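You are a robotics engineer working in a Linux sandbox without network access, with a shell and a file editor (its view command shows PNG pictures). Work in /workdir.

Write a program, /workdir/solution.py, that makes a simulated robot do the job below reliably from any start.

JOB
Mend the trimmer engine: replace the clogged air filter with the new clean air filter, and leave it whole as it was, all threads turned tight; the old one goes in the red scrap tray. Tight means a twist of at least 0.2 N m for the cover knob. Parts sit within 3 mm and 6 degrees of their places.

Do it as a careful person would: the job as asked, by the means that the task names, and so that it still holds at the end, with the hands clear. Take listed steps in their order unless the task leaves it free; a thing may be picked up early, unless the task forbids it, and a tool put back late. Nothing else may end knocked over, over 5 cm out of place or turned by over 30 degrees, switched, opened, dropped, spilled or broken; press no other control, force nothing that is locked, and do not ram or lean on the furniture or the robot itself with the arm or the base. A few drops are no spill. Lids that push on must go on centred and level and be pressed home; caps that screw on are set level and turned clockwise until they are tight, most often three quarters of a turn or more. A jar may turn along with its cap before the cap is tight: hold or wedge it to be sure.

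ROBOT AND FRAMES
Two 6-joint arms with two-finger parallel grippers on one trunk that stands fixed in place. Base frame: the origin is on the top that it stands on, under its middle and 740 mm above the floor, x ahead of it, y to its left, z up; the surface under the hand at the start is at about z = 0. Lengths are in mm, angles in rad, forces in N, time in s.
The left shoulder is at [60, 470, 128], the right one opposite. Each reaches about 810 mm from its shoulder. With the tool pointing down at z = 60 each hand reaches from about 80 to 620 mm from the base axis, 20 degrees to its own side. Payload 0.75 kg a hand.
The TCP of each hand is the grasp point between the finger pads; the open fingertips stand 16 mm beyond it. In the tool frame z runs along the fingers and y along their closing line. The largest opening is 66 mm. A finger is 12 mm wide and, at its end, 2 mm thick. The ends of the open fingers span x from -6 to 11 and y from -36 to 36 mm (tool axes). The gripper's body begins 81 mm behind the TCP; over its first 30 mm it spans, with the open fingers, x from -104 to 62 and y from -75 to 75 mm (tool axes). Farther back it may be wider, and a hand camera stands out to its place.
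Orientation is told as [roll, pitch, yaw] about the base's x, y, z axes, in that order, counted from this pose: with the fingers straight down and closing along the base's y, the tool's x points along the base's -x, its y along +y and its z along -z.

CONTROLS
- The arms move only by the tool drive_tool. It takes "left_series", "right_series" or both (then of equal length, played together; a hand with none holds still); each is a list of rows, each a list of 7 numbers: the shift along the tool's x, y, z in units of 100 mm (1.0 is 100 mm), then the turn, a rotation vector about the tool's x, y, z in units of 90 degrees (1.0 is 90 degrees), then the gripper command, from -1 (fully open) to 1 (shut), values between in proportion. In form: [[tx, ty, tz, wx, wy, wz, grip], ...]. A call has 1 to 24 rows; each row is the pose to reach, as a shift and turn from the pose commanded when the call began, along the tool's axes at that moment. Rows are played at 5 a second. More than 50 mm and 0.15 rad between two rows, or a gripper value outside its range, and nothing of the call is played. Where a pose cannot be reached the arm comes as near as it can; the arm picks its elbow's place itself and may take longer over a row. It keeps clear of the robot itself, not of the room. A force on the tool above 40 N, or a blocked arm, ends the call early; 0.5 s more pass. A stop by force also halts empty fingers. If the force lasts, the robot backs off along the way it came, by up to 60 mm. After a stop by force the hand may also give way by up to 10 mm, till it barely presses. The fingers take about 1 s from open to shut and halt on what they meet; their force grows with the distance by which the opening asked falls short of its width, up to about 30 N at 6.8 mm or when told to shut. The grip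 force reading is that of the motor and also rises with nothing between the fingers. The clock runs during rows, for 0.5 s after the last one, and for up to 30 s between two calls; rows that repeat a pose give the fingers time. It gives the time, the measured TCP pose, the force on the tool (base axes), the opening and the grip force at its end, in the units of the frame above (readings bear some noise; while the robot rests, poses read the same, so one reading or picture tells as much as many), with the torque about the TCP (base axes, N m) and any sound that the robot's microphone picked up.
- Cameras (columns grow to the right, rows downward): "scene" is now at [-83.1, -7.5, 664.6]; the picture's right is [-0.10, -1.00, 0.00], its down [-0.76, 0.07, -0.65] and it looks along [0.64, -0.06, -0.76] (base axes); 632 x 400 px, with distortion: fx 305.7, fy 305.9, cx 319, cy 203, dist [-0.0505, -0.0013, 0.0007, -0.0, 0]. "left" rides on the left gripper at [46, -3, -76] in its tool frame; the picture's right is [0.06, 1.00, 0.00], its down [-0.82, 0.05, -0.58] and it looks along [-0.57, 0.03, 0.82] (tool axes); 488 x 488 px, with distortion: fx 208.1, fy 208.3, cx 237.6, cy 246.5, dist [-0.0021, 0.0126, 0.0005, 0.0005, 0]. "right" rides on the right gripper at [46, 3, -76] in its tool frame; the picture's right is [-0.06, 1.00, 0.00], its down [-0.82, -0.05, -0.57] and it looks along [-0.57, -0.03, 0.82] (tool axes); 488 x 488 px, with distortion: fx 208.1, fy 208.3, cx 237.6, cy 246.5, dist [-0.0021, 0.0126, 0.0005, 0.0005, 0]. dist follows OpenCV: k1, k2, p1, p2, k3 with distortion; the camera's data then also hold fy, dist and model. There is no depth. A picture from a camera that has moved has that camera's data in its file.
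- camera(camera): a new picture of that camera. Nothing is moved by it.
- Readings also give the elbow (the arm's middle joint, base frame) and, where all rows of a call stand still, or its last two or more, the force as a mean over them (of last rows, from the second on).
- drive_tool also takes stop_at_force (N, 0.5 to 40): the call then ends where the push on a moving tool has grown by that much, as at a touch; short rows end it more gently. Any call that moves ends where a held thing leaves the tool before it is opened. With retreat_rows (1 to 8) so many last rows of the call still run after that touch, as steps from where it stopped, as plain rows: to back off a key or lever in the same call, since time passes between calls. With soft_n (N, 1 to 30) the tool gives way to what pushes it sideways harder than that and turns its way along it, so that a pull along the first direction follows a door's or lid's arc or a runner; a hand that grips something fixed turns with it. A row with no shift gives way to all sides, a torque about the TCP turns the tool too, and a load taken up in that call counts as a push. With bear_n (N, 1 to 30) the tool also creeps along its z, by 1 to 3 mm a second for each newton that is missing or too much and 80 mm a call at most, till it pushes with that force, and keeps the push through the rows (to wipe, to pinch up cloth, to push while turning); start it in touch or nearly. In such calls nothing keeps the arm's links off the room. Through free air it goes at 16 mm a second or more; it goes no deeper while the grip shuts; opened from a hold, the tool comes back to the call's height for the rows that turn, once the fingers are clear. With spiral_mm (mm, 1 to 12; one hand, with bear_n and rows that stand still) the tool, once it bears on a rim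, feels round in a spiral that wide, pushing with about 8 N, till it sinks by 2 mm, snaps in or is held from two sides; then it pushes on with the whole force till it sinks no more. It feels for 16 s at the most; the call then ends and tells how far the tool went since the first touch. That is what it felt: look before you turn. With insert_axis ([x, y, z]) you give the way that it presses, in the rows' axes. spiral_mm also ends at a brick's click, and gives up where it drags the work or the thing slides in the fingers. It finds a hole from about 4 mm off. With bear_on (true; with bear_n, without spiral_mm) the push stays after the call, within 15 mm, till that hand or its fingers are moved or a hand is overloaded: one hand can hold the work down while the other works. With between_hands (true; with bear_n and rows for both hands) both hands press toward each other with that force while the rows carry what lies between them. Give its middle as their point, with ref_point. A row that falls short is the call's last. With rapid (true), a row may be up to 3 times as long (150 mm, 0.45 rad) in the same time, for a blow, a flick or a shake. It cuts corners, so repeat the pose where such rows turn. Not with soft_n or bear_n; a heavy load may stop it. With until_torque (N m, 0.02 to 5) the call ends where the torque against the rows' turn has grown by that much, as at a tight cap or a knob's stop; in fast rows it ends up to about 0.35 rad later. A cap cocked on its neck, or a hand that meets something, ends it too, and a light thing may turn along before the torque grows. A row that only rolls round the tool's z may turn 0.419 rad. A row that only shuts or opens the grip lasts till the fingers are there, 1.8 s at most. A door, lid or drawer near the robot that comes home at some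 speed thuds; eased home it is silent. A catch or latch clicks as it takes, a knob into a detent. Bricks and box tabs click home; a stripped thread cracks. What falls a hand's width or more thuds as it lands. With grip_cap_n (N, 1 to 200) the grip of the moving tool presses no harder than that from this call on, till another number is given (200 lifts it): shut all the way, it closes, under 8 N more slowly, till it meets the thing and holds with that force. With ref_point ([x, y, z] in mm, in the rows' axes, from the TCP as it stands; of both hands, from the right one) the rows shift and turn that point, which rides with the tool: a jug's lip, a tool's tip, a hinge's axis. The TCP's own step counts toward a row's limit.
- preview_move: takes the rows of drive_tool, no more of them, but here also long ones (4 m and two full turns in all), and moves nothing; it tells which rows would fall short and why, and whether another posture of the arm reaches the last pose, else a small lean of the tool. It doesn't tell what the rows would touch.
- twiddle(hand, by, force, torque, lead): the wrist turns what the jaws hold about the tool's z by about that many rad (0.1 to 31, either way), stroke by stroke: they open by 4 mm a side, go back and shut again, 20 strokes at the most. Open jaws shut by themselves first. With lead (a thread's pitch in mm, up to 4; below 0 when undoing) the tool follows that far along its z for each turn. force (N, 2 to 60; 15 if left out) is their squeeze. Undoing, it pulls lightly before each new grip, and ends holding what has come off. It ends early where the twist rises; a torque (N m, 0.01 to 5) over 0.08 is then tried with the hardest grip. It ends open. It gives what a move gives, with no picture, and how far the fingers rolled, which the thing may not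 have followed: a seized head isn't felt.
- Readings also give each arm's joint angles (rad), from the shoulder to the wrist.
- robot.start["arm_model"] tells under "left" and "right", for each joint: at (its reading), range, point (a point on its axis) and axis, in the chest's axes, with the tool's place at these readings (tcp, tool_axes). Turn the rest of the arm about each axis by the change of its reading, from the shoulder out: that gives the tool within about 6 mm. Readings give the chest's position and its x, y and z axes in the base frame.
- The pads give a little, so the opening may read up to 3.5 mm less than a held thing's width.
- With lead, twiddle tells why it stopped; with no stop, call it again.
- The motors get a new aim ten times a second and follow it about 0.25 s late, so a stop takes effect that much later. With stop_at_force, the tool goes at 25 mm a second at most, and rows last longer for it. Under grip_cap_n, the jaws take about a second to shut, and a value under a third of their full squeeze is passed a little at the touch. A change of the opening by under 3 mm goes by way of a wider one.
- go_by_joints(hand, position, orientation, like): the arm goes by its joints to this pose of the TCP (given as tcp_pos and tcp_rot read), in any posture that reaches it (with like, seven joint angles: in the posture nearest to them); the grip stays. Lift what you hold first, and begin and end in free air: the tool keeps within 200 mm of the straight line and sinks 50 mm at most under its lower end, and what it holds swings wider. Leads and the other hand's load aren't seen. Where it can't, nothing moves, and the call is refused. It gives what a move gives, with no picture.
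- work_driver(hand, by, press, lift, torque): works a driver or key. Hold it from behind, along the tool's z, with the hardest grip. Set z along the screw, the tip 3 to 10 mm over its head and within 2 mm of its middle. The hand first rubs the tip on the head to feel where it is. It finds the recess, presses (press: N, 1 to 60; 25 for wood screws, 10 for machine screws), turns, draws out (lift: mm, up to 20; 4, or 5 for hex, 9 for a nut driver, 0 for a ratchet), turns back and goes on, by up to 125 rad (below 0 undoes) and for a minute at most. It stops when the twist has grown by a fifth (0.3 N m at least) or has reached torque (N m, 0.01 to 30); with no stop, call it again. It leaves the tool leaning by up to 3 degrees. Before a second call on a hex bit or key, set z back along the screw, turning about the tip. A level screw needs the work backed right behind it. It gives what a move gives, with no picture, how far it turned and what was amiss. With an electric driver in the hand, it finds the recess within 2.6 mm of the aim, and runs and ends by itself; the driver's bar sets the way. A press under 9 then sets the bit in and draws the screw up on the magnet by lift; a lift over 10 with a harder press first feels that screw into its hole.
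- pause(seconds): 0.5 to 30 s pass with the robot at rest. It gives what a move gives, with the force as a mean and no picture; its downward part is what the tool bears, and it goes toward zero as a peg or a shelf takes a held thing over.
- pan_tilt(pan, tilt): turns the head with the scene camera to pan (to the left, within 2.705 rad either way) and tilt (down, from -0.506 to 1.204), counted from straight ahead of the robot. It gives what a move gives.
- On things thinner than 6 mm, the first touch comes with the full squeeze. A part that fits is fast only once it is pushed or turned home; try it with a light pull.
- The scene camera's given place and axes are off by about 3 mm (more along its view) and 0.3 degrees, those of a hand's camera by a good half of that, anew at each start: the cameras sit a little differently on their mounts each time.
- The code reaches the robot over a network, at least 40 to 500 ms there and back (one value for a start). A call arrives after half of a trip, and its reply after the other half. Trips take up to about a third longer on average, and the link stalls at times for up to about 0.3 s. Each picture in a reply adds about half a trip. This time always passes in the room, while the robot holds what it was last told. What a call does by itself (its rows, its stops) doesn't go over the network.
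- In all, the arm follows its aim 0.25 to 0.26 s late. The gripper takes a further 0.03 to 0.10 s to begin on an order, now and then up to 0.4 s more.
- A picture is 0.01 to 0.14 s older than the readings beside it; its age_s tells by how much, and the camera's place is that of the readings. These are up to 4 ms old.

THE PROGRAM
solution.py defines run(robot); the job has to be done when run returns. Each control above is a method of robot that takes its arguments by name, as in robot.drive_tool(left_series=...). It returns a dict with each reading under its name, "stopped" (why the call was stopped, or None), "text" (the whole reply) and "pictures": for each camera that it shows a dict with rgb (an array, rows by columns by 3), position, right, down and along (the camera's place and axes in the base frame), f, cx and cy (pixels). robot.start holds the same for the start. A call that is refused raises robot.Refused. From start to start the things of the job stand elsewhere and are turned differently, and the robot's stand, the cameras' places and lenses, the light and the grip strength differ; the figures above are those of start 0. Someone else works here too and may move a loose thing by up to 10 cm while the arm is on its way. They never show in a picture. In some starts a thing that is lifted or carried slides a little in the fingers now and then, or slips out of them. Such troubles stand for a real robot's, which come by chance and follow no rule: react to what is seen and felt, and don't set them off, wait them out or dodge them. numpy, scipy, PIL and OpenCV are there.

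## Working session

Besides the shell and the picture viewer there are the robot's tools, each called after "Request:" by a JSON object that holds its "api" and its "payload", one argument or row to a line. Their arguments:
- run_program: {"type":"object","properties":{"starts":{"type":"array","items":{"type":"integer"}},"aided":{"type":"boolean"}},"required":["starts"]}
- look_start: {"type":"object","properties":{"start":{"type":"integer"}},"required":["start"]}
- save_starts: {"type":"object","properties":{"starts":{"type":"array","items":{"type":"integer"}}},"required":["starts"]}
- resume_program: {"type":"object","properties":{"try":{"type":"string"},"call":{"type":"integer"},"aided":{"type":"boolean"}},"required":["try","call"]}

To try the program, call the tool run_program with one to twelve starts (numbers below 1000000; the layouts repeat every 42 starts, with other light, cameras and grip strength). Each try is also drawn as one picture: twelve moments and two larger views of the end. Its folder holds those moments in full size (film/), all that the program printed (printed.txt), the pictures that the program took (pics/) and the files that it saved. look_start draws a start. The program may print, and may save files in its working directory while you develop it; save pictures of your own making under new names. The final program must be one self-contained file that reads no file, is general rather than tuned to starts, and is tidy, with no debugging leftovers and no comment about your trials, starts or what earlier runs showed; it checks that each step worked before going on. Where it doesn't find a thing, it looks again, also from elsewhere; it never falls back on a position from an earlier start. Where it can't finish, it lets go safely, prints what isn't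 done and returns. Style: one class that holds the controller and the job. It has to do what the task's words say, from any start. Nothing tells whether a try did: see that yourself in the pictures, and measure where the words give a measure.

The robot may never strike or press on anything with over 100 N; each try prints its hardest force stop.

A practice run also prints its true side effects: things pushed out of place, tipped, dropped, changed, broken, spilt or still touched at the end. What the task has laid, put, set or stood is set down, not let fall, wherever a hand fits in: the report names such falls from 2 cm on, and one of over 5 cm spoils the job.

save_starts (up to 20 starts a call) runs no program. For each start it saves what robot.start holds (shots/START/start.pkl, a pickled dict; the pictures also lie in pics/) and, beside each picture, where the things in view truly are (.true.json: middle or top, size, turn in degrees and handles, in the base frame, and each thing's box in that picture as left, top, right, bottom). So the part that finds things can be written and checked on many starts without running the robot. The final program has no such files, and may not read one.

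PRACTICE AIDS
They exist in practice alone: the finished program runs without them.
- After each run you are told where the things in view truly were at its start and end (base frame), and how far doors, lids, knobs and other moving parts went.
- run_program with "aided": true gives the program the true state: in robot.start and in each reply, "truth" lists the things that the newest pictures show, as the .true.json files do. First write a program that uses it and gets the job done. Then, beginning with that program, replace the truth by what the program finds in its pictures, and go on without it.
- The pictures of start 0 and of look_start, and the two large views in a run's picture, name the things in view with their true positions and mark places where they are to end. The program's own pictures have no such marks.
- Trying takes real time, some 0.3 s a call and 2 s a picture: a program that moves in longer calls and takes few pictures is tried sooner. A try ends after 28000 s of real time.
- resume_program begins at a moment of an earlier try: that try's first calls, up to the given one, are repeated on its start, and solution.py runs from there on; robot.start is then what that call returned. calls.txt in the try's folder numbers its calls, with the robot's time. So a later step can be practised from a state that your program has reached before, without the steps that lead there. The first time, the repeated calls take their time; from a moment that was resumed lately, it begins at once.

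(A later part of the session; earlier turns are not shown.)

```bash
cd /workdir && ls && cat src/a_head.py
```

```text
V.pkl
V2.pkl
V3.pkl
V3b.pkl
V4.pkl
V5.pkl
an1.py
an10.py
an11.py
an12.py
an13.py
an2.py
an3.py
an4.py
an5.py
an6.py
an7.py
an8.py
an9.py
ba0.py
ba1.py
ba2.py
base.py
data0.py
data1.py
dev.py
exp1.py
exp2.py
exp3.py
exp4.py
fing.py
fing2.py
fing3.py
kin.py
model0.py
model1.py
model2.py
mont.py
o0
o1
par.pkl
par2.pkl
pics
poses0.pkl
runs
shots
solution.py
src
start0
t1.py
t2.py
t3.py
tab.py
v
vis0.py
vis1.py
vis2.py
zoom.py
"""Replaces the air filter of the trimmer engine and puts the clogged one in the scrap tray.

Things are found by laying wire models of them onto the pictures. Since the hands are not
quite where the joints say, every look through a hand's camera also corrects a running
estimate of that arm's joint offsets. Lengths are in mm and angles in rad.
"""
from collections import namedtuple
from itertools import product

import cv2
import numpy as np
from scipy.spatial.transform import Rotation

EX, EY, EZ = np.eye(3)


# Frames

def turn(vector):
    return Rotation.from_rotvec(vector).as_matrix()


def pose(rotation=np.eye(3), position=(0, 0, 0)):
    frame = np.eye(4)
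    frame[:3, :3], frame[:3, 3] = rotation, position
    return frame


def upright(x=0.0, y=0.0, z=0.0, yaw=0.0):
    return pose(turn(yaw * EZ), (x, y, z))


def heading(frame):
    return np.arctan2(frame[1, 0] - frame[0, 1], frame[0, 0] + frame[1, 1])


def inverse(frame):
    return pose(frame[:3, :3].T, -frame[:3, :3].T @ frame[:3, 3])


def carry(frame, points):
    return np.asarray(points, float) @ frame[:3, :3].T + frame[:3, 3]


def nudge(twist):
    return pose(turn(twist[3:]), twist[:3])


def twist_of(frame):
    return np.r_[frame[:3, 3], Rotation.from_matrix(frame[:3, :3]).as_rotvec()]


def twist_map(frame):
    """The matrix that takes a small twist from a frame's own axes to those it is given in."""
    rotation = frame[:3, :3]
    return np.block([[rotation, np.cross(np.eye(3), frame[:3, 3]) @ rotation], [np.zeros((3, 3)), rotation]])


def variances(*deviations):
    return np.diag(np.square(deviations))


def wrapped(angle, period=2 * np.pi):
    return (angle + period / 2) % period - period / 2


# Wire models. An edge sample holds its point, the normals of the two faces that meet there,
# the radius that rounds them off, and its kind.

OUTLINE, CREASE, MARK, CREST = range(4)
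Shape = namedtuple("Shape", "edges solids")


def edge_rows(points, face_a, face_b, radius=0.0, kind=OUTLINE):
    rows = np.zeros((len(points), 11))
    rows[:, :3], rows[:, 3:6], rows[:, 6:9], rows[:, 9], rows[:, 10] = points, face_a, face_b, radius, kind
    return rows


def placed(edges, frame):
    rows = edges.copy()
    rows[:, :9] = (edges[:, :9].reshape(-1, 3) @ frame[:3, :3].T).reshape(-1, 9)
    rows[:, :3] += frame[:3, 3]
    return rows


def between(start, end, step):
    start, end = np.array(start, float), np.array(end, float)
    count = max(2, int(np.linalg.norm(end - start) / step + 0.37))
    return start + (np.arange(count)[:, None] + 0.5) / count * (end - start)


def block(low, high, radius=0.0, kind=OUTLINE, step=4.5, posts=False, bottom=True):
    """The level edges of a box, and with posts the upright ones too."""
    rows = []
    for along, sign_a, sign_b in product(range(2 + posts), (-1, 1), (-1, 1)):
        a, b = sign_a * np.eye(3)[(along + 1) % 3], sign_b * np.eye(3)[(along + 2) % 3]
        if bottom or (a + b)[2] >= 0:
            start = np.where(a + b > 0, np.subtract(high, radius), np.add(low, radius))
            end = start.copy()
            end[along] = high[along] - radius
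            rows.append(edge_rows(between(start, end, step), a, b, radius, kind))
    return np.vstack(rows)


def rim(centre, radius, face, count=24, kind=OUTLINE):
    """The round edge of a flat face with this normal."""
    first = np.roll(np.abs(face), 1)
    angles = 2 * np.pi * (np.arange(count)[:, None] + 0.5) / count
    out = np.cos(angles) * first + np.sin(angles) * np.cross(face, first)
    return edge_rows(np.array(centre) + radius * out, face, out, kind=kind)


def rod(start, end, radius, step=4.5):
    """The outline of a cylinder that lies along one of the axes."""
    along = int(np.argmax(np.abs(np.subtract(end, start))))
    a, b = np.eye(3)[(along + 1) % 3], np.eye(3)[(along + 2) % 3]
    points = between(start, end, step)
    return np.vstack([edge_rows(points, i * a, j * b, radius) for i, j in product((-1, 1), (-1, 1))])


def line(start, end, face=EZ, step=4.0, kind=MARK):
    """A line on a flat face with this normal."""
    side = np.cross(np.subtract(end, start), face)
    return edge_rows(between(start, end, step), face, side / np.linalg.norm(side), kind=kind)


def shape(edges, solids=(), origin=0.0):
    """A shape from its edges and the boxes that hide what lies behind them."""
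    return Shape(placed(np.vstack(edges), upright(z=-origin)),
                 np.array(solids, float).reshape(-1, 2, 3) - origin * EZ)


def lattice(low, high, step=20):
    """Points that fill a box."""
    axes = [np.linspace(a, b, int(np.ceil((b - a) / step)) + 1) for a, b in zip(low, high)]
    return np.stack(np.meshgrid(*axes), -1).reshape(-1, 3)


SEAT = 138.0
STUD = 49.0


def engine_shape():
    """The bare engine. Its origin is the foot of the stud, and x points to the cylinder."""
    label = [(70.7, -16, 184.1), (118.3, -16, 184.1), (118.3, 3.8, 184.1), (70.7, 3.8, 184.1)]
    fuel_cap = np.vstack([rim((0, 0, 0), 17.4, EZ), rim((0, 0, -12.7), 17.4, -EZ),
                          rod((0, 0, -12.7), (0, 0, 0), 17.4)])
    edges = [line(label[i - 1], label[i]) for i in range(4)] + [
        placed(fuel_cap, pose(turn(0.81 * EX), (102.4, -70.1, 58.7))),
        block((58.2, -28.3, 164), (128.9, 68.6, 183.6), 8.2),
        block((-37.4, -62.9, 0), (141.5, 74.5, 9.8), step=8),
        block((-35, -66.8, 8.2), (142.8, 78.9, 55.9), 16.2, step=6),
        block((-30.9, -48.2, 111.6), (30.9, 48.2, SEAT), 3.1),
        rod((126, -42.1, 135), (164, -42.1, 135), 6.9),
        rod((20, 5.8, 91.5), (115, 5.8, 91.5), 40, 5),
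        rod((-64.5, 5.8, 91.5), (-47.5, 5.8, 91.5), 14.8),
        rim((-64.5, 5.8, 91.5), 14.8, -EX, 20),
        rod((0, 0, 160), (0, 0, SEAT + STUD - 1), 3.1, 2.5)]
    solids = [((60.7, -25.8, 166.5), (126.4, 66.1, 181.1)), ((60.2, -28.3, 110), (128.9, 74.6, 163)),
              ((92.4, -75.1, 40), (112.4, -58.1, 54.7)), ((-34, -65.8, 24.4), (141.8, 77.9, 39.7)),
              ((-29, -60.8, 10.8), (136.8, 72.9, 49.9)), ((-25, -22.2, 63.5), (160, 33.8, 119.5)),
              ((-25, -32.2, 81.5), (160, 43.8, 101.5)), ((125, -46.2, 66.5), (160, 57.8, 116.5)),
              ((-64, -4.6, 81.1), (-20, 16.2, 101.9)), ((-40, -16.2, 71.5), (-20, 27.8, 111.5)),
              ((-29.8, -47.1, 112.6), (29.8, 47.1, 137))]
    return shape(edges, solids, SEAT)


def knob_shape():
    """Like the other parts, the knob has its origin in the middle of its top."""
    radii = np.array([17.0 if lobe == "1" else 14.2 for lobe in "00100110011001110111011100110011"])
    angles = np.arange(32) * np.pi / 16
    corners = radii[:, None] * np.c_[np.cos(angles), np.sin(angles), np.zeros(32)]
    sides = np.roll(corners, -1, 0) - corners
    out = np.cross(sides, EZ) / np.linalg.norm(sides, axis=1, keepdims=True)
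    edges = [edge_rows(corners + share * sides + z * EZ, face, out)
             for share in (0.3, 0.7) for z, face in ((-1.3, EZ), (-13.8, -EZ))]
    return shape(edges, [((-10, -10, -20), (10, 10, -2.5)), ((-13.5, -4.5, -13.8), (13.5, 4.5, -2.5)),
                         ((-4.5, -13.5, -13.8), (4.5, 13.5, -2.5))])


def cover_shape():
    body, ridge = ((-30, -47, -38), (30, 47, -11.3)), ((-20, -36, -11.3), (20, 36, 0))
    return shape([block(*body, kind=CREASE, step=4, posts=True), block(*ridge, kind=CREASE, step=4, bottom=False),
                  rim((0, 0, 0), 4, EZ, 16, MARK)], [body, ridge])


def filter_shape():
    edges = [rim((0, 0, 0.5), 4.1, EZ, kind=MARK), rim((0, 0, 0.5), 6.8, EZ, kind=MARK),
             block((-22, -37.7, -22), (22, 37.7, -20), step=3)]
    for pleat in range(-7, 8):
        for start, end in [(-21.5, 21.5)] if abs(pleat) > 1 else [(-21.5, -9), (9, 21.5)]:
            edges.append(line((start, 4.83 * pleat, 0), (end, 4.83 * pleat, 0), step=6, kind=CREST))
    return shape(edges, [((-21.5, -35.5, -21.5), (21.5, 35.5, -0.3))])


def far_filter_shape():
    """The filter from so far off that its pleats run together."""
    return shape([block((-22, -35, -20), (22, 35, 0), step=5, posts=True), rim((0, 0, 0), 7, EZ, 12, MARK),
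                  block((-22, -37.7, -22), (22, 37.7, -20), step=10)], [((-22, -35, -22), (22, 35, 0))])


def tray_shape():
    side = np.vstack([edge_rows(between((73.5, -66, 11.5), (73.5, 66, 11.5), 7), EZ, EX),
                      edge_rows(between((69.5, -66, 0), (69.5, 66, 0), 7), -EZ, EX)])
    return shape([placed(side, upright(yaw=quarter * np.pi / 2)) for quarter in range(4)])


def leaflet_shape():
    """The leaflet, which leans back along y from the middle of its foot."""
    edges = [line((-210, y, 0), (210, y, 0), step=12) for y in (0, 138, 268, 300)]
    edges += [line((x, 0, 0), (x, 300 if abs(x) > 100 else 268, 0), step=12) for x in (-210, -68, 68, 210)]
    return shape([placed(np.vstack(edges), pose(turn(1.054 * EX)))])


def fingers_shape(opening):
    """The edges of the fingers' inner faces, in the tool's frame."""
    strokes = [((8.7, 15.7), (-1.6, 15.9), 2), ((-1.6, 15.9), (-13.6, -55), 3.3), ((4.4, -6.1), (-5.7, -58), 3.3),
               ((4.4, -6.1), (15.3, -47), 3.3), ((8.7, 15.7), (22.2, -42), 4)]
    return shape([line((a[0], side * opening / 2, a[1]), (b[0], side * opening / 2, b[1]), -side * EY, step)
                  for side in (-1, 1) for a, b, step in strokes])


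# A part's half sizes and height, the height of its top over the stud's foot, the width where it
# is gripped, the height of the TCP over its top, the squeeze in N, and the turn that maps it on itself.
Part = namedtuple("Part", "label shape half height seat width hold squeeze period")
FILTER = Part("filter", filter_shape(), (22.5, 38), 22, 22, 45, 4, 18, np.pi)
PARTS = {"knob": Part("knob", knob_shape(), (17, 17), 20, 58, 34, 1, 25, np.pi / 4),
         "cover": Part("cover", cover_shape(), (30, 47), 38, 38, 40, 7.5, 25, np.pi),
         "old": FILTER._replace(label="clogged filter"), "new": FILTER._replace(label="clean filter")}
ENGINE, FAR_FILTER, TRAY, LEAFLET = engine_shape(), far_filter_shape(), tray_shape(), leaflet_shape()

# Boxes for the hands to keep clear of, each in its owner's frame, and points that fill a hand.
ENGINE_BULK = np.array([((-38, -68, 0), (144, 80, 57)), ((84, -84, 30), (120, -50, 73)),
                        ((-65, -36, 50), (115, 48, 133)), ((110, -52, 38), (171, 62, 146)),
                        ((-32, -49, 110), (32, 49, SEAT + 4)), ((50, -30, 110), (134, 80, 185)),
                        ((84, 18, 185), (106, 44, 198)), ((-4, -4, SEAT), (4, 4, SEAT + STUD))]) - SEAT * EZ
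LEAFLET_BULK = np.array([((-212, 25 * k - 3, 0), (212, 195, 44 * k + 44)) for k in range(6)], float)
TRAY_BULK = np.array([((-76, -76, 0), (76, 76, 12))], float)
ROBOT_BULK = np.array([((-45, -45, 0), (45, 45, 60)), ((-25, -25, 0), (25, 25, 700)),
                       ((-200, 365, 0), (165, 575, 25)), ((-200, 395, 0), (135, 545, 160)),
                       ((-200, -575, 0), (165, -365, 25)), ((-200, -545, 0), (135, -395, 160))], float)
HAND_POINTS = np.vstack([lattice((-104, -75, -135), (62, 75, -81), 28), lattice((-45, -45, -230), (45, 45, -135), 45),
                         lattice((-16, -62, -81), (30, 62, -45), 25), lattice((-10, -48, -45), (20, 48, -15), 25),
                         lattice((-6, -36, -15), (11, 36, 16), 18)])
```

```bash
cd /workdir && cat src/b_vision.py
```

```text
# Pictures

Fit = namedtuple("Fit", "frame support count information")


def camera_pose(picture):
    axes = np.array([picture["right"], picture["down"], picture["along"]], float).T
    return pose(Rotation.from_matrix(axes).as_matrix(), picture["position"])


def project(picture, points):
    """The pixels of points that are given in the camera's frame."""
    depth = np.maximum(points[..., 2], 1.0)
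    x, y = points[..., 0] / depth, points[..., 1] / depth
    k1, k2, p1, p2, k3 = picture["dist"]
    r2 = np.minimum(x * x + y * y, 3.0)
    gain = 1 + r2 * (k1 + r2 * (k2 + r2 * k3))
    u = x * gain + 2 * p1 * x * y + p2 * (r2 + 2 * x * x)
    v = y * gain + p1 * (r2 + 2 * y * y) + 2 * p2 * x * y
    return np.stack([picture["cx"] + picture["f"] * u, picture["cy"] + picture["fy"] * v], -1)


def shadow(picture, frame, boxes, margin=0.0):
    """A mask of the pixels that boxes cover; frame is their pose in the camera's."""
    mask = np.zeros(picture["rgb"].shape[:2], np.uint8)
    for low, high in boxes:
        corners = carry(frame, lattice(low - margin, high + margin, 60))
        corners = corners[corners[:, 2] > 10]
        if len(corners) > 2:
            cv2.fillConvexPoly(mask, cv2.convexHull(project(picture, corners).astype(np.int32)), 1)
    return mask


def finger_mask(picture, mount, opening):
    """A mask of what a hand's camera sees of the hand itself."""
    mask = np.zeros(picture["rgb"].shape[:2], np.uint8)
    mask[-26:] = 1
    for side in (-1, 1):
        y = side * (opening / 2 + np.array([-1.5, -2, 20]))
        front, back, beside = project(picture, carry(inverse(mount), np.c_[(10, -3, 10), y, (17, 17, 17)]))
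        out = (beside - front) / np.linalg.norm(beside - front)
        down = side * np.array([-out[1], out[0]])
        corners = [front, back, back + 300 * down + 75 * out, back + 300 * down + 400 * out,
                   front + 55 * down + 400 * out]
        cv2.fillPoly(mask, [np.int32(corners)], 1)
    return mask


def outline(edges, eye):
    """Where edges lie as seen from this eye: their points, their tangents, and which of them show."""
    points, a, b, radius, kind = edges[:, :3], edges[:, 3:6], edges[:, 6:9], edges[:, 9:10], edges[:, 10]
    tangent = np.cross(a, b)
    view = eye - points
    view -= tangent * np.sum(view * tangent, 1, keepdims=True)
    distance = np.linalg.norm(view, axis=1, keepdims=True)
    view /= distance
    normal = np.cross(tangent, view)
    normal *= np.where(np.sum(normal * (a + b), 1, keepdims=True) < 0, -1, 1)
    sine = np.minimum(radius / distance, 0.9)
    normal = normal * np.sqrt(1 - sine ** 2) + view * sine
    facing_a, facing_b = np.sum(view * a, 1), np.sum(view * b, 1)
    shows = (np.sum(normal * a, 1) >= 0) & (np.sum(normal * b, 1) >= 0)
    shows |= (kind == CREASE) & (np.minimum(facing_a, facing_b) > 0.12)
    return points + radius * normal, tangent, np.where(kind >= MARK, facing_a > 0.1, shows)


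def hidden(points, eye, solids):
    """Which points lie behind one of these boxes."""
    way = eye - points
    way = np.where(np.abs(way) < 1e-9, 1e-9, way)
    a, b = (solids[:, None, 0] + 0.05 - points) / way, (solids[:, None, 1] - 0.05 - points) / way
    enter, leave = np.minimum(a, b).max(2), np.maximum(a, b).min(2)
    return ((enter < leave) & (leave > 1e-3) & (enter < 1)).any(0)


def sight(picture, model, frame, mask=None):
    """The visible edge samples of a shape: their kinds, points, pixels and normals in the picture."""
    eye = inverse(frame)[:3, 3]
    points, tangent, shows = outline(model.edges, eye)
    seen = carry(frame, points)
    pixels = project(picture, seen)
    height, width = picture["rgb"].shape[:2]
    index = np.flatnonzero(shows & (seen[:, 2] > 20) & (pixels > 3).all(1) & (pixels < (width - 4, height - 4)).all(1))
    if mask is not None:
        index = index[mask[pixels[index, 1].astype(int), pixels[index, 0].astype(int)] == 0]
    index = index[~hidden(points[index], eye, model.solids)]
    along = project(picture, carry(frame, points[index] + 0.5 * tangent[index])) - pixels[index]
    length = np.linalg.norm(along, axis=1, keepdims=True) + 1e-9
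    keep = length[:, 0] * seen[index, 2] > 0.12 * picture["f"]
    index = index[keep]
    return model.edges[index, 10], points[index], pixels[index], (along[:, ::-1] * (-1, 1) / length)[keep]


def pixel_slopes(picture, frame, points):
    """How the pixels of these points move with each element of a twist of the frame."""
    moves = np.concatenate([np.eye(3)[:, None] + 0 * points, np.cross(np.eye(3)[:, None], points) / 100])
    slopes = project(picture, carry(frame, points + 0.1 * moves)) - project(picture, carry(frame, points))
    return slopes * np.repeat([10, 1000], 3)[:, None, None]


def steps_across(image, kinds, pixels, normals, reach):
    """Offsets and strengths of the four clearest colour steps, or bright crests, along each normal."""
    span = np.arange(-reach - 1, reach + 1.01, 0.5)
    profile = 0
    for shift in (-1.5, 0, 1.5):
        at = ((pixels + shift * normals[:, ::-1] * (-1, 1))[:, None] + span[:, None] * normals[:, None])
        profile = profile + cv2.remap(image, at.astype(np.float32), None, cv2.INTER_CUBIC,
                                      borderMode=cv2.BORDER_REPLICATE) / 3
    light = np.pad(profile.mean(2), ((0, 0), (2, 2)), "edge")
    crest = 1.5 * np.maximum(light[:, 3:-3] - (light[:, :-6] + light[:, 6:]) / 2, 0)
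    signal = np.where(kinds[:, None] == CREST, crest, np.linalg.norm(profile[:, 2:] - profile[:, :-2], axis=2))
    before, here, after = signal[:, :-2], signal[:, 1:-1], signal[:, 2:]
    strongest = cv2.dilate(signal, np.ones((1, 11), np.uint8))[:, 1:-1]
    peaks = np.where((here >= before) & (here > after) & (here > 0.5 * strongest), here, 0)
    offsets = span[2:-2] + 0.25 * (before - after) / np.minimum(before - 2 * here + after, -1e-6)
    best = np.argsort(-peaks, 1)[:, :4]
    return np.take_along_axis(offsets, best, 1), np.take_along_axis(peaks, best, 1)


def fit_edges(picture, model, prior, spread, mask=None, start=np.zeros(6), widths=(3, 2, 1.3, 0.9, 0.7)):
    """Lays a shape's edges onto the picture.

    prior is its expected pose in the camera's frame and spread the covariance of a twist from
    there. The fit's support is the share of the edge samples that found their edge.
    """
    image, stiffness, twist = picture["rgb"].astype(np.float32), np.linalg.inv(spread), start
    for width in widths:
        kinds, points, pixels, normals = sight(picture, model, prior @ nudge(twist), mask)
        if len(points) < 10:
            return Fit(prior, 0.0, 0, np.zeros((6, 6)))
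        offsets, strengths = steps_across(image, kinds, pixels, normals, int(2 * width + 2))
        slopes = np.sum(pixel_slopes(picture, prior @ nudge(twist), points) * normals, 2).T
        clear = strengths ** 2 / (strengths ** 2 + 10.0 ** 2)
        change = np.zeros(6)
        for _ in range(4):
            weights = clear * np.exp(-(offsets - (slopes @ change)[:, None]) ** 2 / (2 * width ** 2))
            weights /= (weights.sum(1, keepdims=True) + 0.15) * (2 * width) ** 2
            information = slopes.T @ (slopes * weights.sum(1)[:, None])
            change = np.linalg.solve(information + stiffness, slopes.T @ (weights * offsets).sum(1) - stiffness @ twist)
        twist = twist + change
    support = (clear * np.exp(-(offsets - (slopes @ change)[:, None]) ** 2 / 2)).max(1).mean()
    return Fit(prior @ nudge(twist), support, len(points), information)


def grain(picture, blur, mask=None):
    """The run of the edges near each pixel, as a complex number at twice their normal's angle."""
    image = cv2.GaussianBlur(picture["rgb"].astype(np.float32), (0, 0), 0.7)
    gx, gy = cv2.Sobel(image, -1, 1, 0, scale=0.25), cv2.Sobel(image, -1, 0, 1, scale=0.25)
    xx, yy, xy = (gx * gx).sum(2), (gy * gy).sum(2), (gx * gy).sum(2)
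    field = np.dstack([xx - yy, 2 * xy]) / (xx + yy + 14.0 ** 2)[..., None]
    if mask is not None:
        field[mask > 0] = 0
    field = cv2.GaussianBlur(field, (0, 0), blur)
    field = field[..., 0] + 1j * field[..., 1]
    field /= np.abs(field) + 1.0 / blur
    field[[0, -1]] = field[:, [0, -1]] = 0
    return field


def agreement(picture, field, model, frame, twists):
    """How well a shape's edges run with the picture's, for small twists from a pose."""
    _, points, pixels, normals = sight(picture, model, frame)
    if len(points) < 10:
        return np.zeros(len(twists))
    pick = np.linspace(0, len(points) - 1, min(200, len(points))).astype(int)
    slopes = pixel_slopes(picture, frame, points[pick]).reshape(6, -1)
    at = (twists @ slopes + pixels[pick].ravel() + 0.5).astype(np.int32)
    columns, rows = at[:, 0::2].clip(0, field.shape[1] - 1), at[:, 1::2].clip(0, field.shape[0] - 1)
    return (field[rows, columns] @ (normals[pick, 0] - 1j * normals[pick, 1]) ** 2).real / (len(pick) + 10)


def track(picture, model, prior, spread, mask=None):
    """Like fit_edges, for a pose that may be many pixels off."""
    chance, root = np.random.default_rng(0), np.linalg.cholesky(spread)
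    draws = 1.3 * chance.normal(size=(3000, 6))
    for blur, scatter in ((5, 0.5), (3, 0.3), (2, 0.15), (1.5, 0)):
        scores = agreement(picture, grain(picture, blur, mask), model, prior, draws @ root.T)
        draws = np.repeat(draws[np.argsort(0.002 * (draws ** 2).sum(1) - scores)[:50]], 40, 0)
        draws += scatter * chance.normal(size=draws.shape)
    starts = [np.zeros(6), *draws[:1200:400] @ root.T]
    fits = [fit_edges(picture, model, prior, spread, mask, start) for start in starts]
    return max(fits, key=lambda fit: fit.support - 0.002 * strain(prior, fit.frame, spread))


def strain(prior, frame, spread):
    """The squared distance of a pose from the expected one, in standard deviations."""
    twist = twist_of(inverse(prior) @ frame)
    return twist @ np.linalg.solve(spread, twist)


def scan(picture, camera, model, centre, extent, yaws, mask=None, keep=4):
    """The likeliest upright poses of a shape with its origin in a level rectangle."""
    field, to_camera, found = grain(picture, 2.0, mask), inverse(camera), []
    counts = np.ceil(np.divide(extent, carry(to_camera, centre)[2].clip(200) / 10)).astype(int)
    tile = np.divide(extent, counts)
    for i, j in product(*[np.arange(1 - count, count, 2) for count in counts]):
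        middle = centre + np.r_[tile * (i, j), 0]
        step = 3.5 * carry(to_camera, middle)[2] / picture["f"]
        if step > 0.8:
            shifts = lattice((*-tile, 0), (*tile, 0), step)
            for yaw in yaws:
                twists = np.c_[shifts @ turn(yaw * EZ), 0 * shifts]
                scores = agreement(picture, field, model, to_camera @ upright(*middle, yaw), twists)
                found.append((scores.max(), upright(*middle + shifts[np.argmax(scores)], yaw)))
    chosen = []
    for _, frame in sorted(found, key=lambda item: -item[0]):
        if len(chosen) < keep and all(np.linalg.norm(frame[:3, 3] - other[:3, 3]) > 10 for other in chosen):
            chosen.append(frame)
    return chosen


def colours(picture, frame, points, mask=None):
    """The colours at points of a frame that is given in the camera's, and which of them are in sight."""
    seen = carry(frame, points)
    at = project(picture, seen).astype(np.float32).reshape(len(points), -1, 2)
    clear = np.ones(picture["rgb"].shape[:2], np.uint8) if mask is None else 1 - mask
    known = (cv2.remap(clear, at, None, cv2.INTER_NEAREST) > 0).reshape(seen.shape[:-1]) & (seen[..., 2] > 30)
    return cv2.remap(picture["rgb"], at, None, cv2.INTER_LINEAR).reshape(seen.shape).astype(np.float32), known


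def tint(picture, frame, half, mask=None):
    """The middling shares of red, green and blue on a level rectangle round a frame's origin."""
    values, known = colours(picture, frame, lattice((-half[0], -half[1], 0), (*half, 0), max(half) / 8), mask)
    if not known.any():
        return np.ones(3) / 3
    return np.median((values[known] + 3) / (values[known] + 3).sum(1, keepdims=True), 0)


def filter_places(picture, camera, mask):
    """Places that look like the clean filter from afar, a dark dot on a pale block: (score, pose), best first."""
    xs, ys = np.arange(60, 620, 1.5), np.arange(-520, 520, 1.5)
    points = np.stack(np.meshgrid(xs, ys, [24.0], indexing="ij"), -1)[:, :, 0]
    view, known = colours(picture, inverse(camera), points, mask)
    light, colour = cv2.GaussianBlur(np.log(view.mean(2) + 10), (0, 0), 2.3), cv2.GaussianBlur(view, (0, 0), 6)
    around = [np.roll(light, (round(10 * np.cos(a)), round(10 * np.sin(a))), (0, 1)) for a in np.arange(8) * np.pi / 4]
    dot = np.where(known & (np.ptp(colour, axis=2) < 0.33 * (colour.max(2) + 10)), np.sort(around, 0)[1] - light, 0)
    peaks = np.argwhere((dot == cv2.dilate(dot, np.ones((13, 13)))) & (dot > 0.08))
    field, shifts, places = grain(picture, 1.3, mask), lattice((-3, -3, 0), (3, 3, 0), 3), []
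    for i, j in peaks[np.argsort(-dot[tuple(peaks.T)])][:80]:
        frames = [inverse(camera) @ upright(xs[i], ys[j], 24, yaw) for yaw in np.arange(16) * np.pi / 16]
        scores = [agreement(picture, field, FAR_FILTER, frame, np.c_[shifts, 0 * shifts]).max() for frame in frames]
        fit = fit_edges(picture, FAR_FILTER, frames[np.argmax(scores)], variances(3, 3, 2, 0.01, 0.01, 0.1), mask,
                        widths=(1.5, 1, 0.7))
        places.append((max(scores) + fit.support / 2, camera @ fit.frame))
    return sorted(places, key=lambda place: -place[0])
```

```bash
cd /workdir && cat t3.py && cat kin.py && cat base.py && cat exp4.py
```

```text
exec(open('src/a_head.py').read()+open('src/b_vision.py').read())
import pickle,time,sys; from kin import truth
np.set_printoptions(precision=2,suppress=True,linewidth=220)
def whole():
    e=[ENGINE.edges]; s=[ENGINE.solids]
    for n in('cover','knob'): e.append(placed(PARTS[n].shape.edges[::(1 if n=='cover' else 4)],upright(z=PARTS[n].seat))); s.append(PARTS[n].shape.solids+PARTS[n].seat*EZ)
    return Shape(np.vstack(e),np.vstack(s))
W=whole()
for s in range(int(sys.argv[1]),44,2):
    c=pickle.load(open(f'shots/{s}/start.pkl','rb'))['pictures']['scene']; T=truth(s); C=camera_pose(c); t0=time.time(); o=[s]
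    def best(model,centre,ext,yaws,mask=None,keep=4): return sorted([fit_edges(c,model,inverse(C)@f,variances(12,12,3,.006,.006,.15),mask) for f in scan(c,C,model,np.array(centre,float),ext,yaws,mask,keep)],key=lambda f:-f.support)
    f=best(Shape(W.edges[::2],W.solids),(280,0,SEAT),(200,280),np.arange(36)*np.pi/18)[0]; E=C@f.frame; o+=['E',round(f.support,2),(E[:2,3]-T['cover knob']['centre'][:2]).round(),'%.1fs'%(time.time()-t0)]
    m=shadow(c,f.frame,W.solids,3)
    F=best(TRAY,(300,0,0),(220,480),np.arange(12)*np.pi/24,m,10)
    for n,k in(('red scrap tray',0),('blue spares tray',2)):
        sc=[(f.support*(tint(c,f.frame,(60,60),m)[k]>.37),f) for f in F]; q,f=max(sc,key=lambda x:x[0])
        o+=[n[:3],round(q,2),tint(c,f.frame,(60,60),m)[k].round(2),((C@f.frame)[:2,3]-T[n]['centre'][:2]).round() if n in T else None]
    o+=['%.1fs'%(time.time()-t0)]
    F=best(LEAFLET,(450,0,0),(150,500),np.radians(np.arange(-125,-54,5)),m); o+=['L',[round(float(f.support),2) for f in F[:3]],((C@F[0].frame@upright(0,96.5))[:2,3]-T['engine leaflet']['centre'][:2]).round() if 'engine leaflet' in T else (C@F[0].frame)[:2,3].round(),'%.1fs'%(time.time()-t0)]
    P=filter_places(c,C,m); o+=['F',round(P[0][0],2),round(P[1][0],2),(P[0][1][:2,3]-T['clean air filter']['centre'][:2]).round(),'%.1fs'%(time.time()-t0)]
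    print(*o,flush=True)
import numpy as np,pickle,json,glob
from scipy.spatial.transform import Rotation as Rot
from base import rpy
IDX=[0,1,3,4,5,6]
class Kin:
    def __init__(s,m,chest):
        s.at=np.array(m['at'])[IDX]; s.pt=np.array(m['point'])[IDX]+chest; ax=np.array(m['axis'])[IDX]; s.ax=ax/np.linalg.norm(ax,axis=1)[:,None]
        s.tcp=np.array(m['tcp'])+chest; s.R=Rot.from_matrix(np.array(m['tool_axes']).T).as_matrix(); s.range=np.array(m['range'])[IDX]
    def fk(s,q,full=False):
        R=np.eye(3); t=np.zeros(3); A=[];P=[]
        for i in range(6):
            A.append(R@s.ax[i]); P.append(R@s.pt[i]+t)
            r=Rot.from_rotvec(s.ax[i]*(q[i]-s.at[i])).as_matrix()
            t=R@(s.pt[i]-r@s.pt[i])+t; R=R@r
        if full: return R@s.tcp+t,R@s.R,np.array(A),np.array(P)
        return R@s.tcp+t,R@s.R
def truth(s):
    T={}
    for c in ['left','right','scene']:
        for t in json.load(open(f'shots/{s}/pics/000_{c}.true.json'))['things']: T[t['name']]=t
    return T
if __name__=='__main__':
    d=pickle.load(open('shots/6/start.pkl','rb'))
    k=Kin(d['arm_model']['left'],np.array([0,0,128.]))
    print(k.fk(np.zeros(6),True))
    for n,a,o in pickle.load(open('runs/011_start6/log.pkl','rb')):
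        if n=='drive_tool':
            p,R=k.fk(np.array(o['left_joint angles'])[IDX])
            print((p-o['left_tcp_pos']).round(1),np.degrees(Rot.from_matrix(R@rpy(*o['left_tcp_rot']).T).as_rotvec()).round(2),o['left_joint angles'],[l[:150] for l in o['text'].split('\n') if not l.startswith(('right','chest','head','left','time'))])
    print([(s,*[int(np.hypot(truth(s)['cover knob']['centre'][0]-60,truth(s)['cover knob']['centre'][1]-y)) for y in (470,-470)]) for s in range(42)])
import numpy as np, pickle, cv2
from scipy.spatial.transform import Rotation as Rot
R0=np.diag([-1.,1.,-1.])
def rpy(r,p,y): return Rot.from_euler('xyz',[r,p,y]).as_matrix()@R0
class B:
    def __init__(s,robot):
        s.r=robot; s.last=dict(robot.start); s.grip={'left':-1,'right':-1}; s.log=[]; s.n=0
    def call(s,name,**k):
        out=getattr(s.r,name)(**k)
        s.n+=1
        s.last.update({a:b for a,b in out.items()})
        s.log.append((name,k,{a:b for a,b in out.items()}))
        return out
    def pose(s,h): return np.array(s.last[h+'_tcp_pos'],float), rpy(*s.last[h+'_tcp_rot'])
    def rel(s,h,dp,dR=np.zeros(3),grip=None,step=30,astep=0.12,hold=0,**k):
        p,R=s.pose(h)
        if grip is not None: s.grip[h]=grip
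        d=R.T@np.asarray(dp,float); w=R.T@np.asarray(dR,float)
        n=int(max(1,np.ceil(np.linalg.norm(d)/step),np.ceil(np.linalg.norm(w)/astep)))
        rows=[[*(d*(i+1)/n/100),*(w*(i+1)/n/(np.pi/2)),s.grip[h]] for i in range(n)]
        rows+= [rows[-1]]*hold
        rows=[[float(x) for x in r] for r in rows]
        return s.call('drive_tool',**{h+'_series':rows},**k)
    def go(s,h,pt,Rt,it=1,**k):
        for i in range(it):
            p,R=s.pose(h)
            out=s.rel(h,np.asarray(pt)-p,Rot.from_matrix(Rt@R.T).as_rotvec(),**k)
            p,R=s.pose(h)
            print(' go',h,np.round(pt,1),'err',np.round(p-pt,1),np.round(np.degrees(Rot.from_matrix(R@Rt.T).as_rotvec()),2),'F',out[h+'_wrist_force'],out['stopped'],'t',out['time'])
        return out
    def save(s): pickle.dump(s.log,open('log.pkl','wb'))
    def show(s,o,h='left',tag=''):
        print('>>',tag,'t',o['time'],'p',o[h+'_tcp_pos'],'F',o[h+'_wrist_force'],'M',o[h+'_moment'],'w',o[h+'_width'],o[h+'_gripper_force'],'q7',o[h+'_joint angles'][6],o['stopped'] or '',[l for l in o['text'].split('\n') if not l.startswith(('right','chest','head','left','time'))] or '')
    def pic(s,c='left',names=('knob','trimmer')):
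        o=s.call('camera',camera=c)
        if 'truth' in o: print('   truth',[(t['name'][-6:],t.get('centre'),t['yaw'],t.get('tilt')) for t in o['truth'] if any(n in t['name'] for n in names)])
        return o
    def roll(s,a,dz=0,h='left',step=0.4,**k):
        n=int(np.ceil(abs(a)/step))
        rows=[[0,0,dz*(i+1)/n/100,0,0,a*(i+1)/n/(np.pi/2),s.grip[h]] for i in range(n)]
        return s.call('drive_tool',**{h+'_series':rows},**k)
def run(robot):
    b=B(robot)
    T={t['name']:t for t in robot.start['truth']}
    K=np.array(T['cover knob']['centre']); K[2]=0; yaw=np.radians(T['cover knob']['yaw']+90)
    rng=np.random.default_rng(1)
    def go(p,R,h='left'):
        for i in range(3):
            p0,Rn=b.pose(h); w=Rot.from_matrix(R@Rn.T).as_rotvec(); k=min(1,2.6/max(np.linalg.norm(w),1e-6))
            b.rel(h,(p-p0)*k,w*k,astep=0.14)
            if k==1: break
    try:
        b.go('right',[200,-450,325],rpy(0,0,0))
        b.go('left',[250,400,325],rpy(0,0,0))
        b.call('pan_tilt',pan=0,tilt=1.0); b.pic('scene',())
        go(K+[0,30,270],rpy(0,0,yaw)); b.pic()
        for d in ([0,0,-25],[0,0,25],[15,10,0],[-15,-10,0],[-15,-10,0],[15,10,0],[0,0,-25],[-10,15,0],[10,-15,0],[3,2,0],[-3,-2,0],[-3,-2,0],[3,2,0]):
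            b.rel('left',d); b.pic()
        for d in ([.1,0,0],[-.1,0,0],[-.1,0,0],[.1,0,0],[0,.1,0],[0,-.1,0],[0,-.1,0],[0,.1,0]):
            b.rel('left',[0,0,0],d); b.pic()
        for a in (0.8,0.8,0.8,-0.8,-1.6,-0.8,-0.8,1.6):
            b.roll(a); b.pic()
        for az,r,z,tilt in ((1.57,120,260,0),(1.57,200,200,0),(1.57,230,120,0),(1.57,200,80,0),(2.2,220,100,0),(2.4,200,250,0),(1.0,220,250,0),(1.0,230,110,0),(1.57,300,120,0),(1.57,200,320,.4),(1.57,200,200,.3),(1.57,100,260,0)):
            a=az+yaw; d=np.array([np.cos(a),np.sin(a),0]); R=rpy(0,-tilt,a-np.pi)
            p=K+d*r+[0,0,z]
            if z>240: b.rel('left',[0,0,max(0,250-b.pose('left')[0][2])])
            go(p,R); b.pic()
    finally:
        b.save()
```

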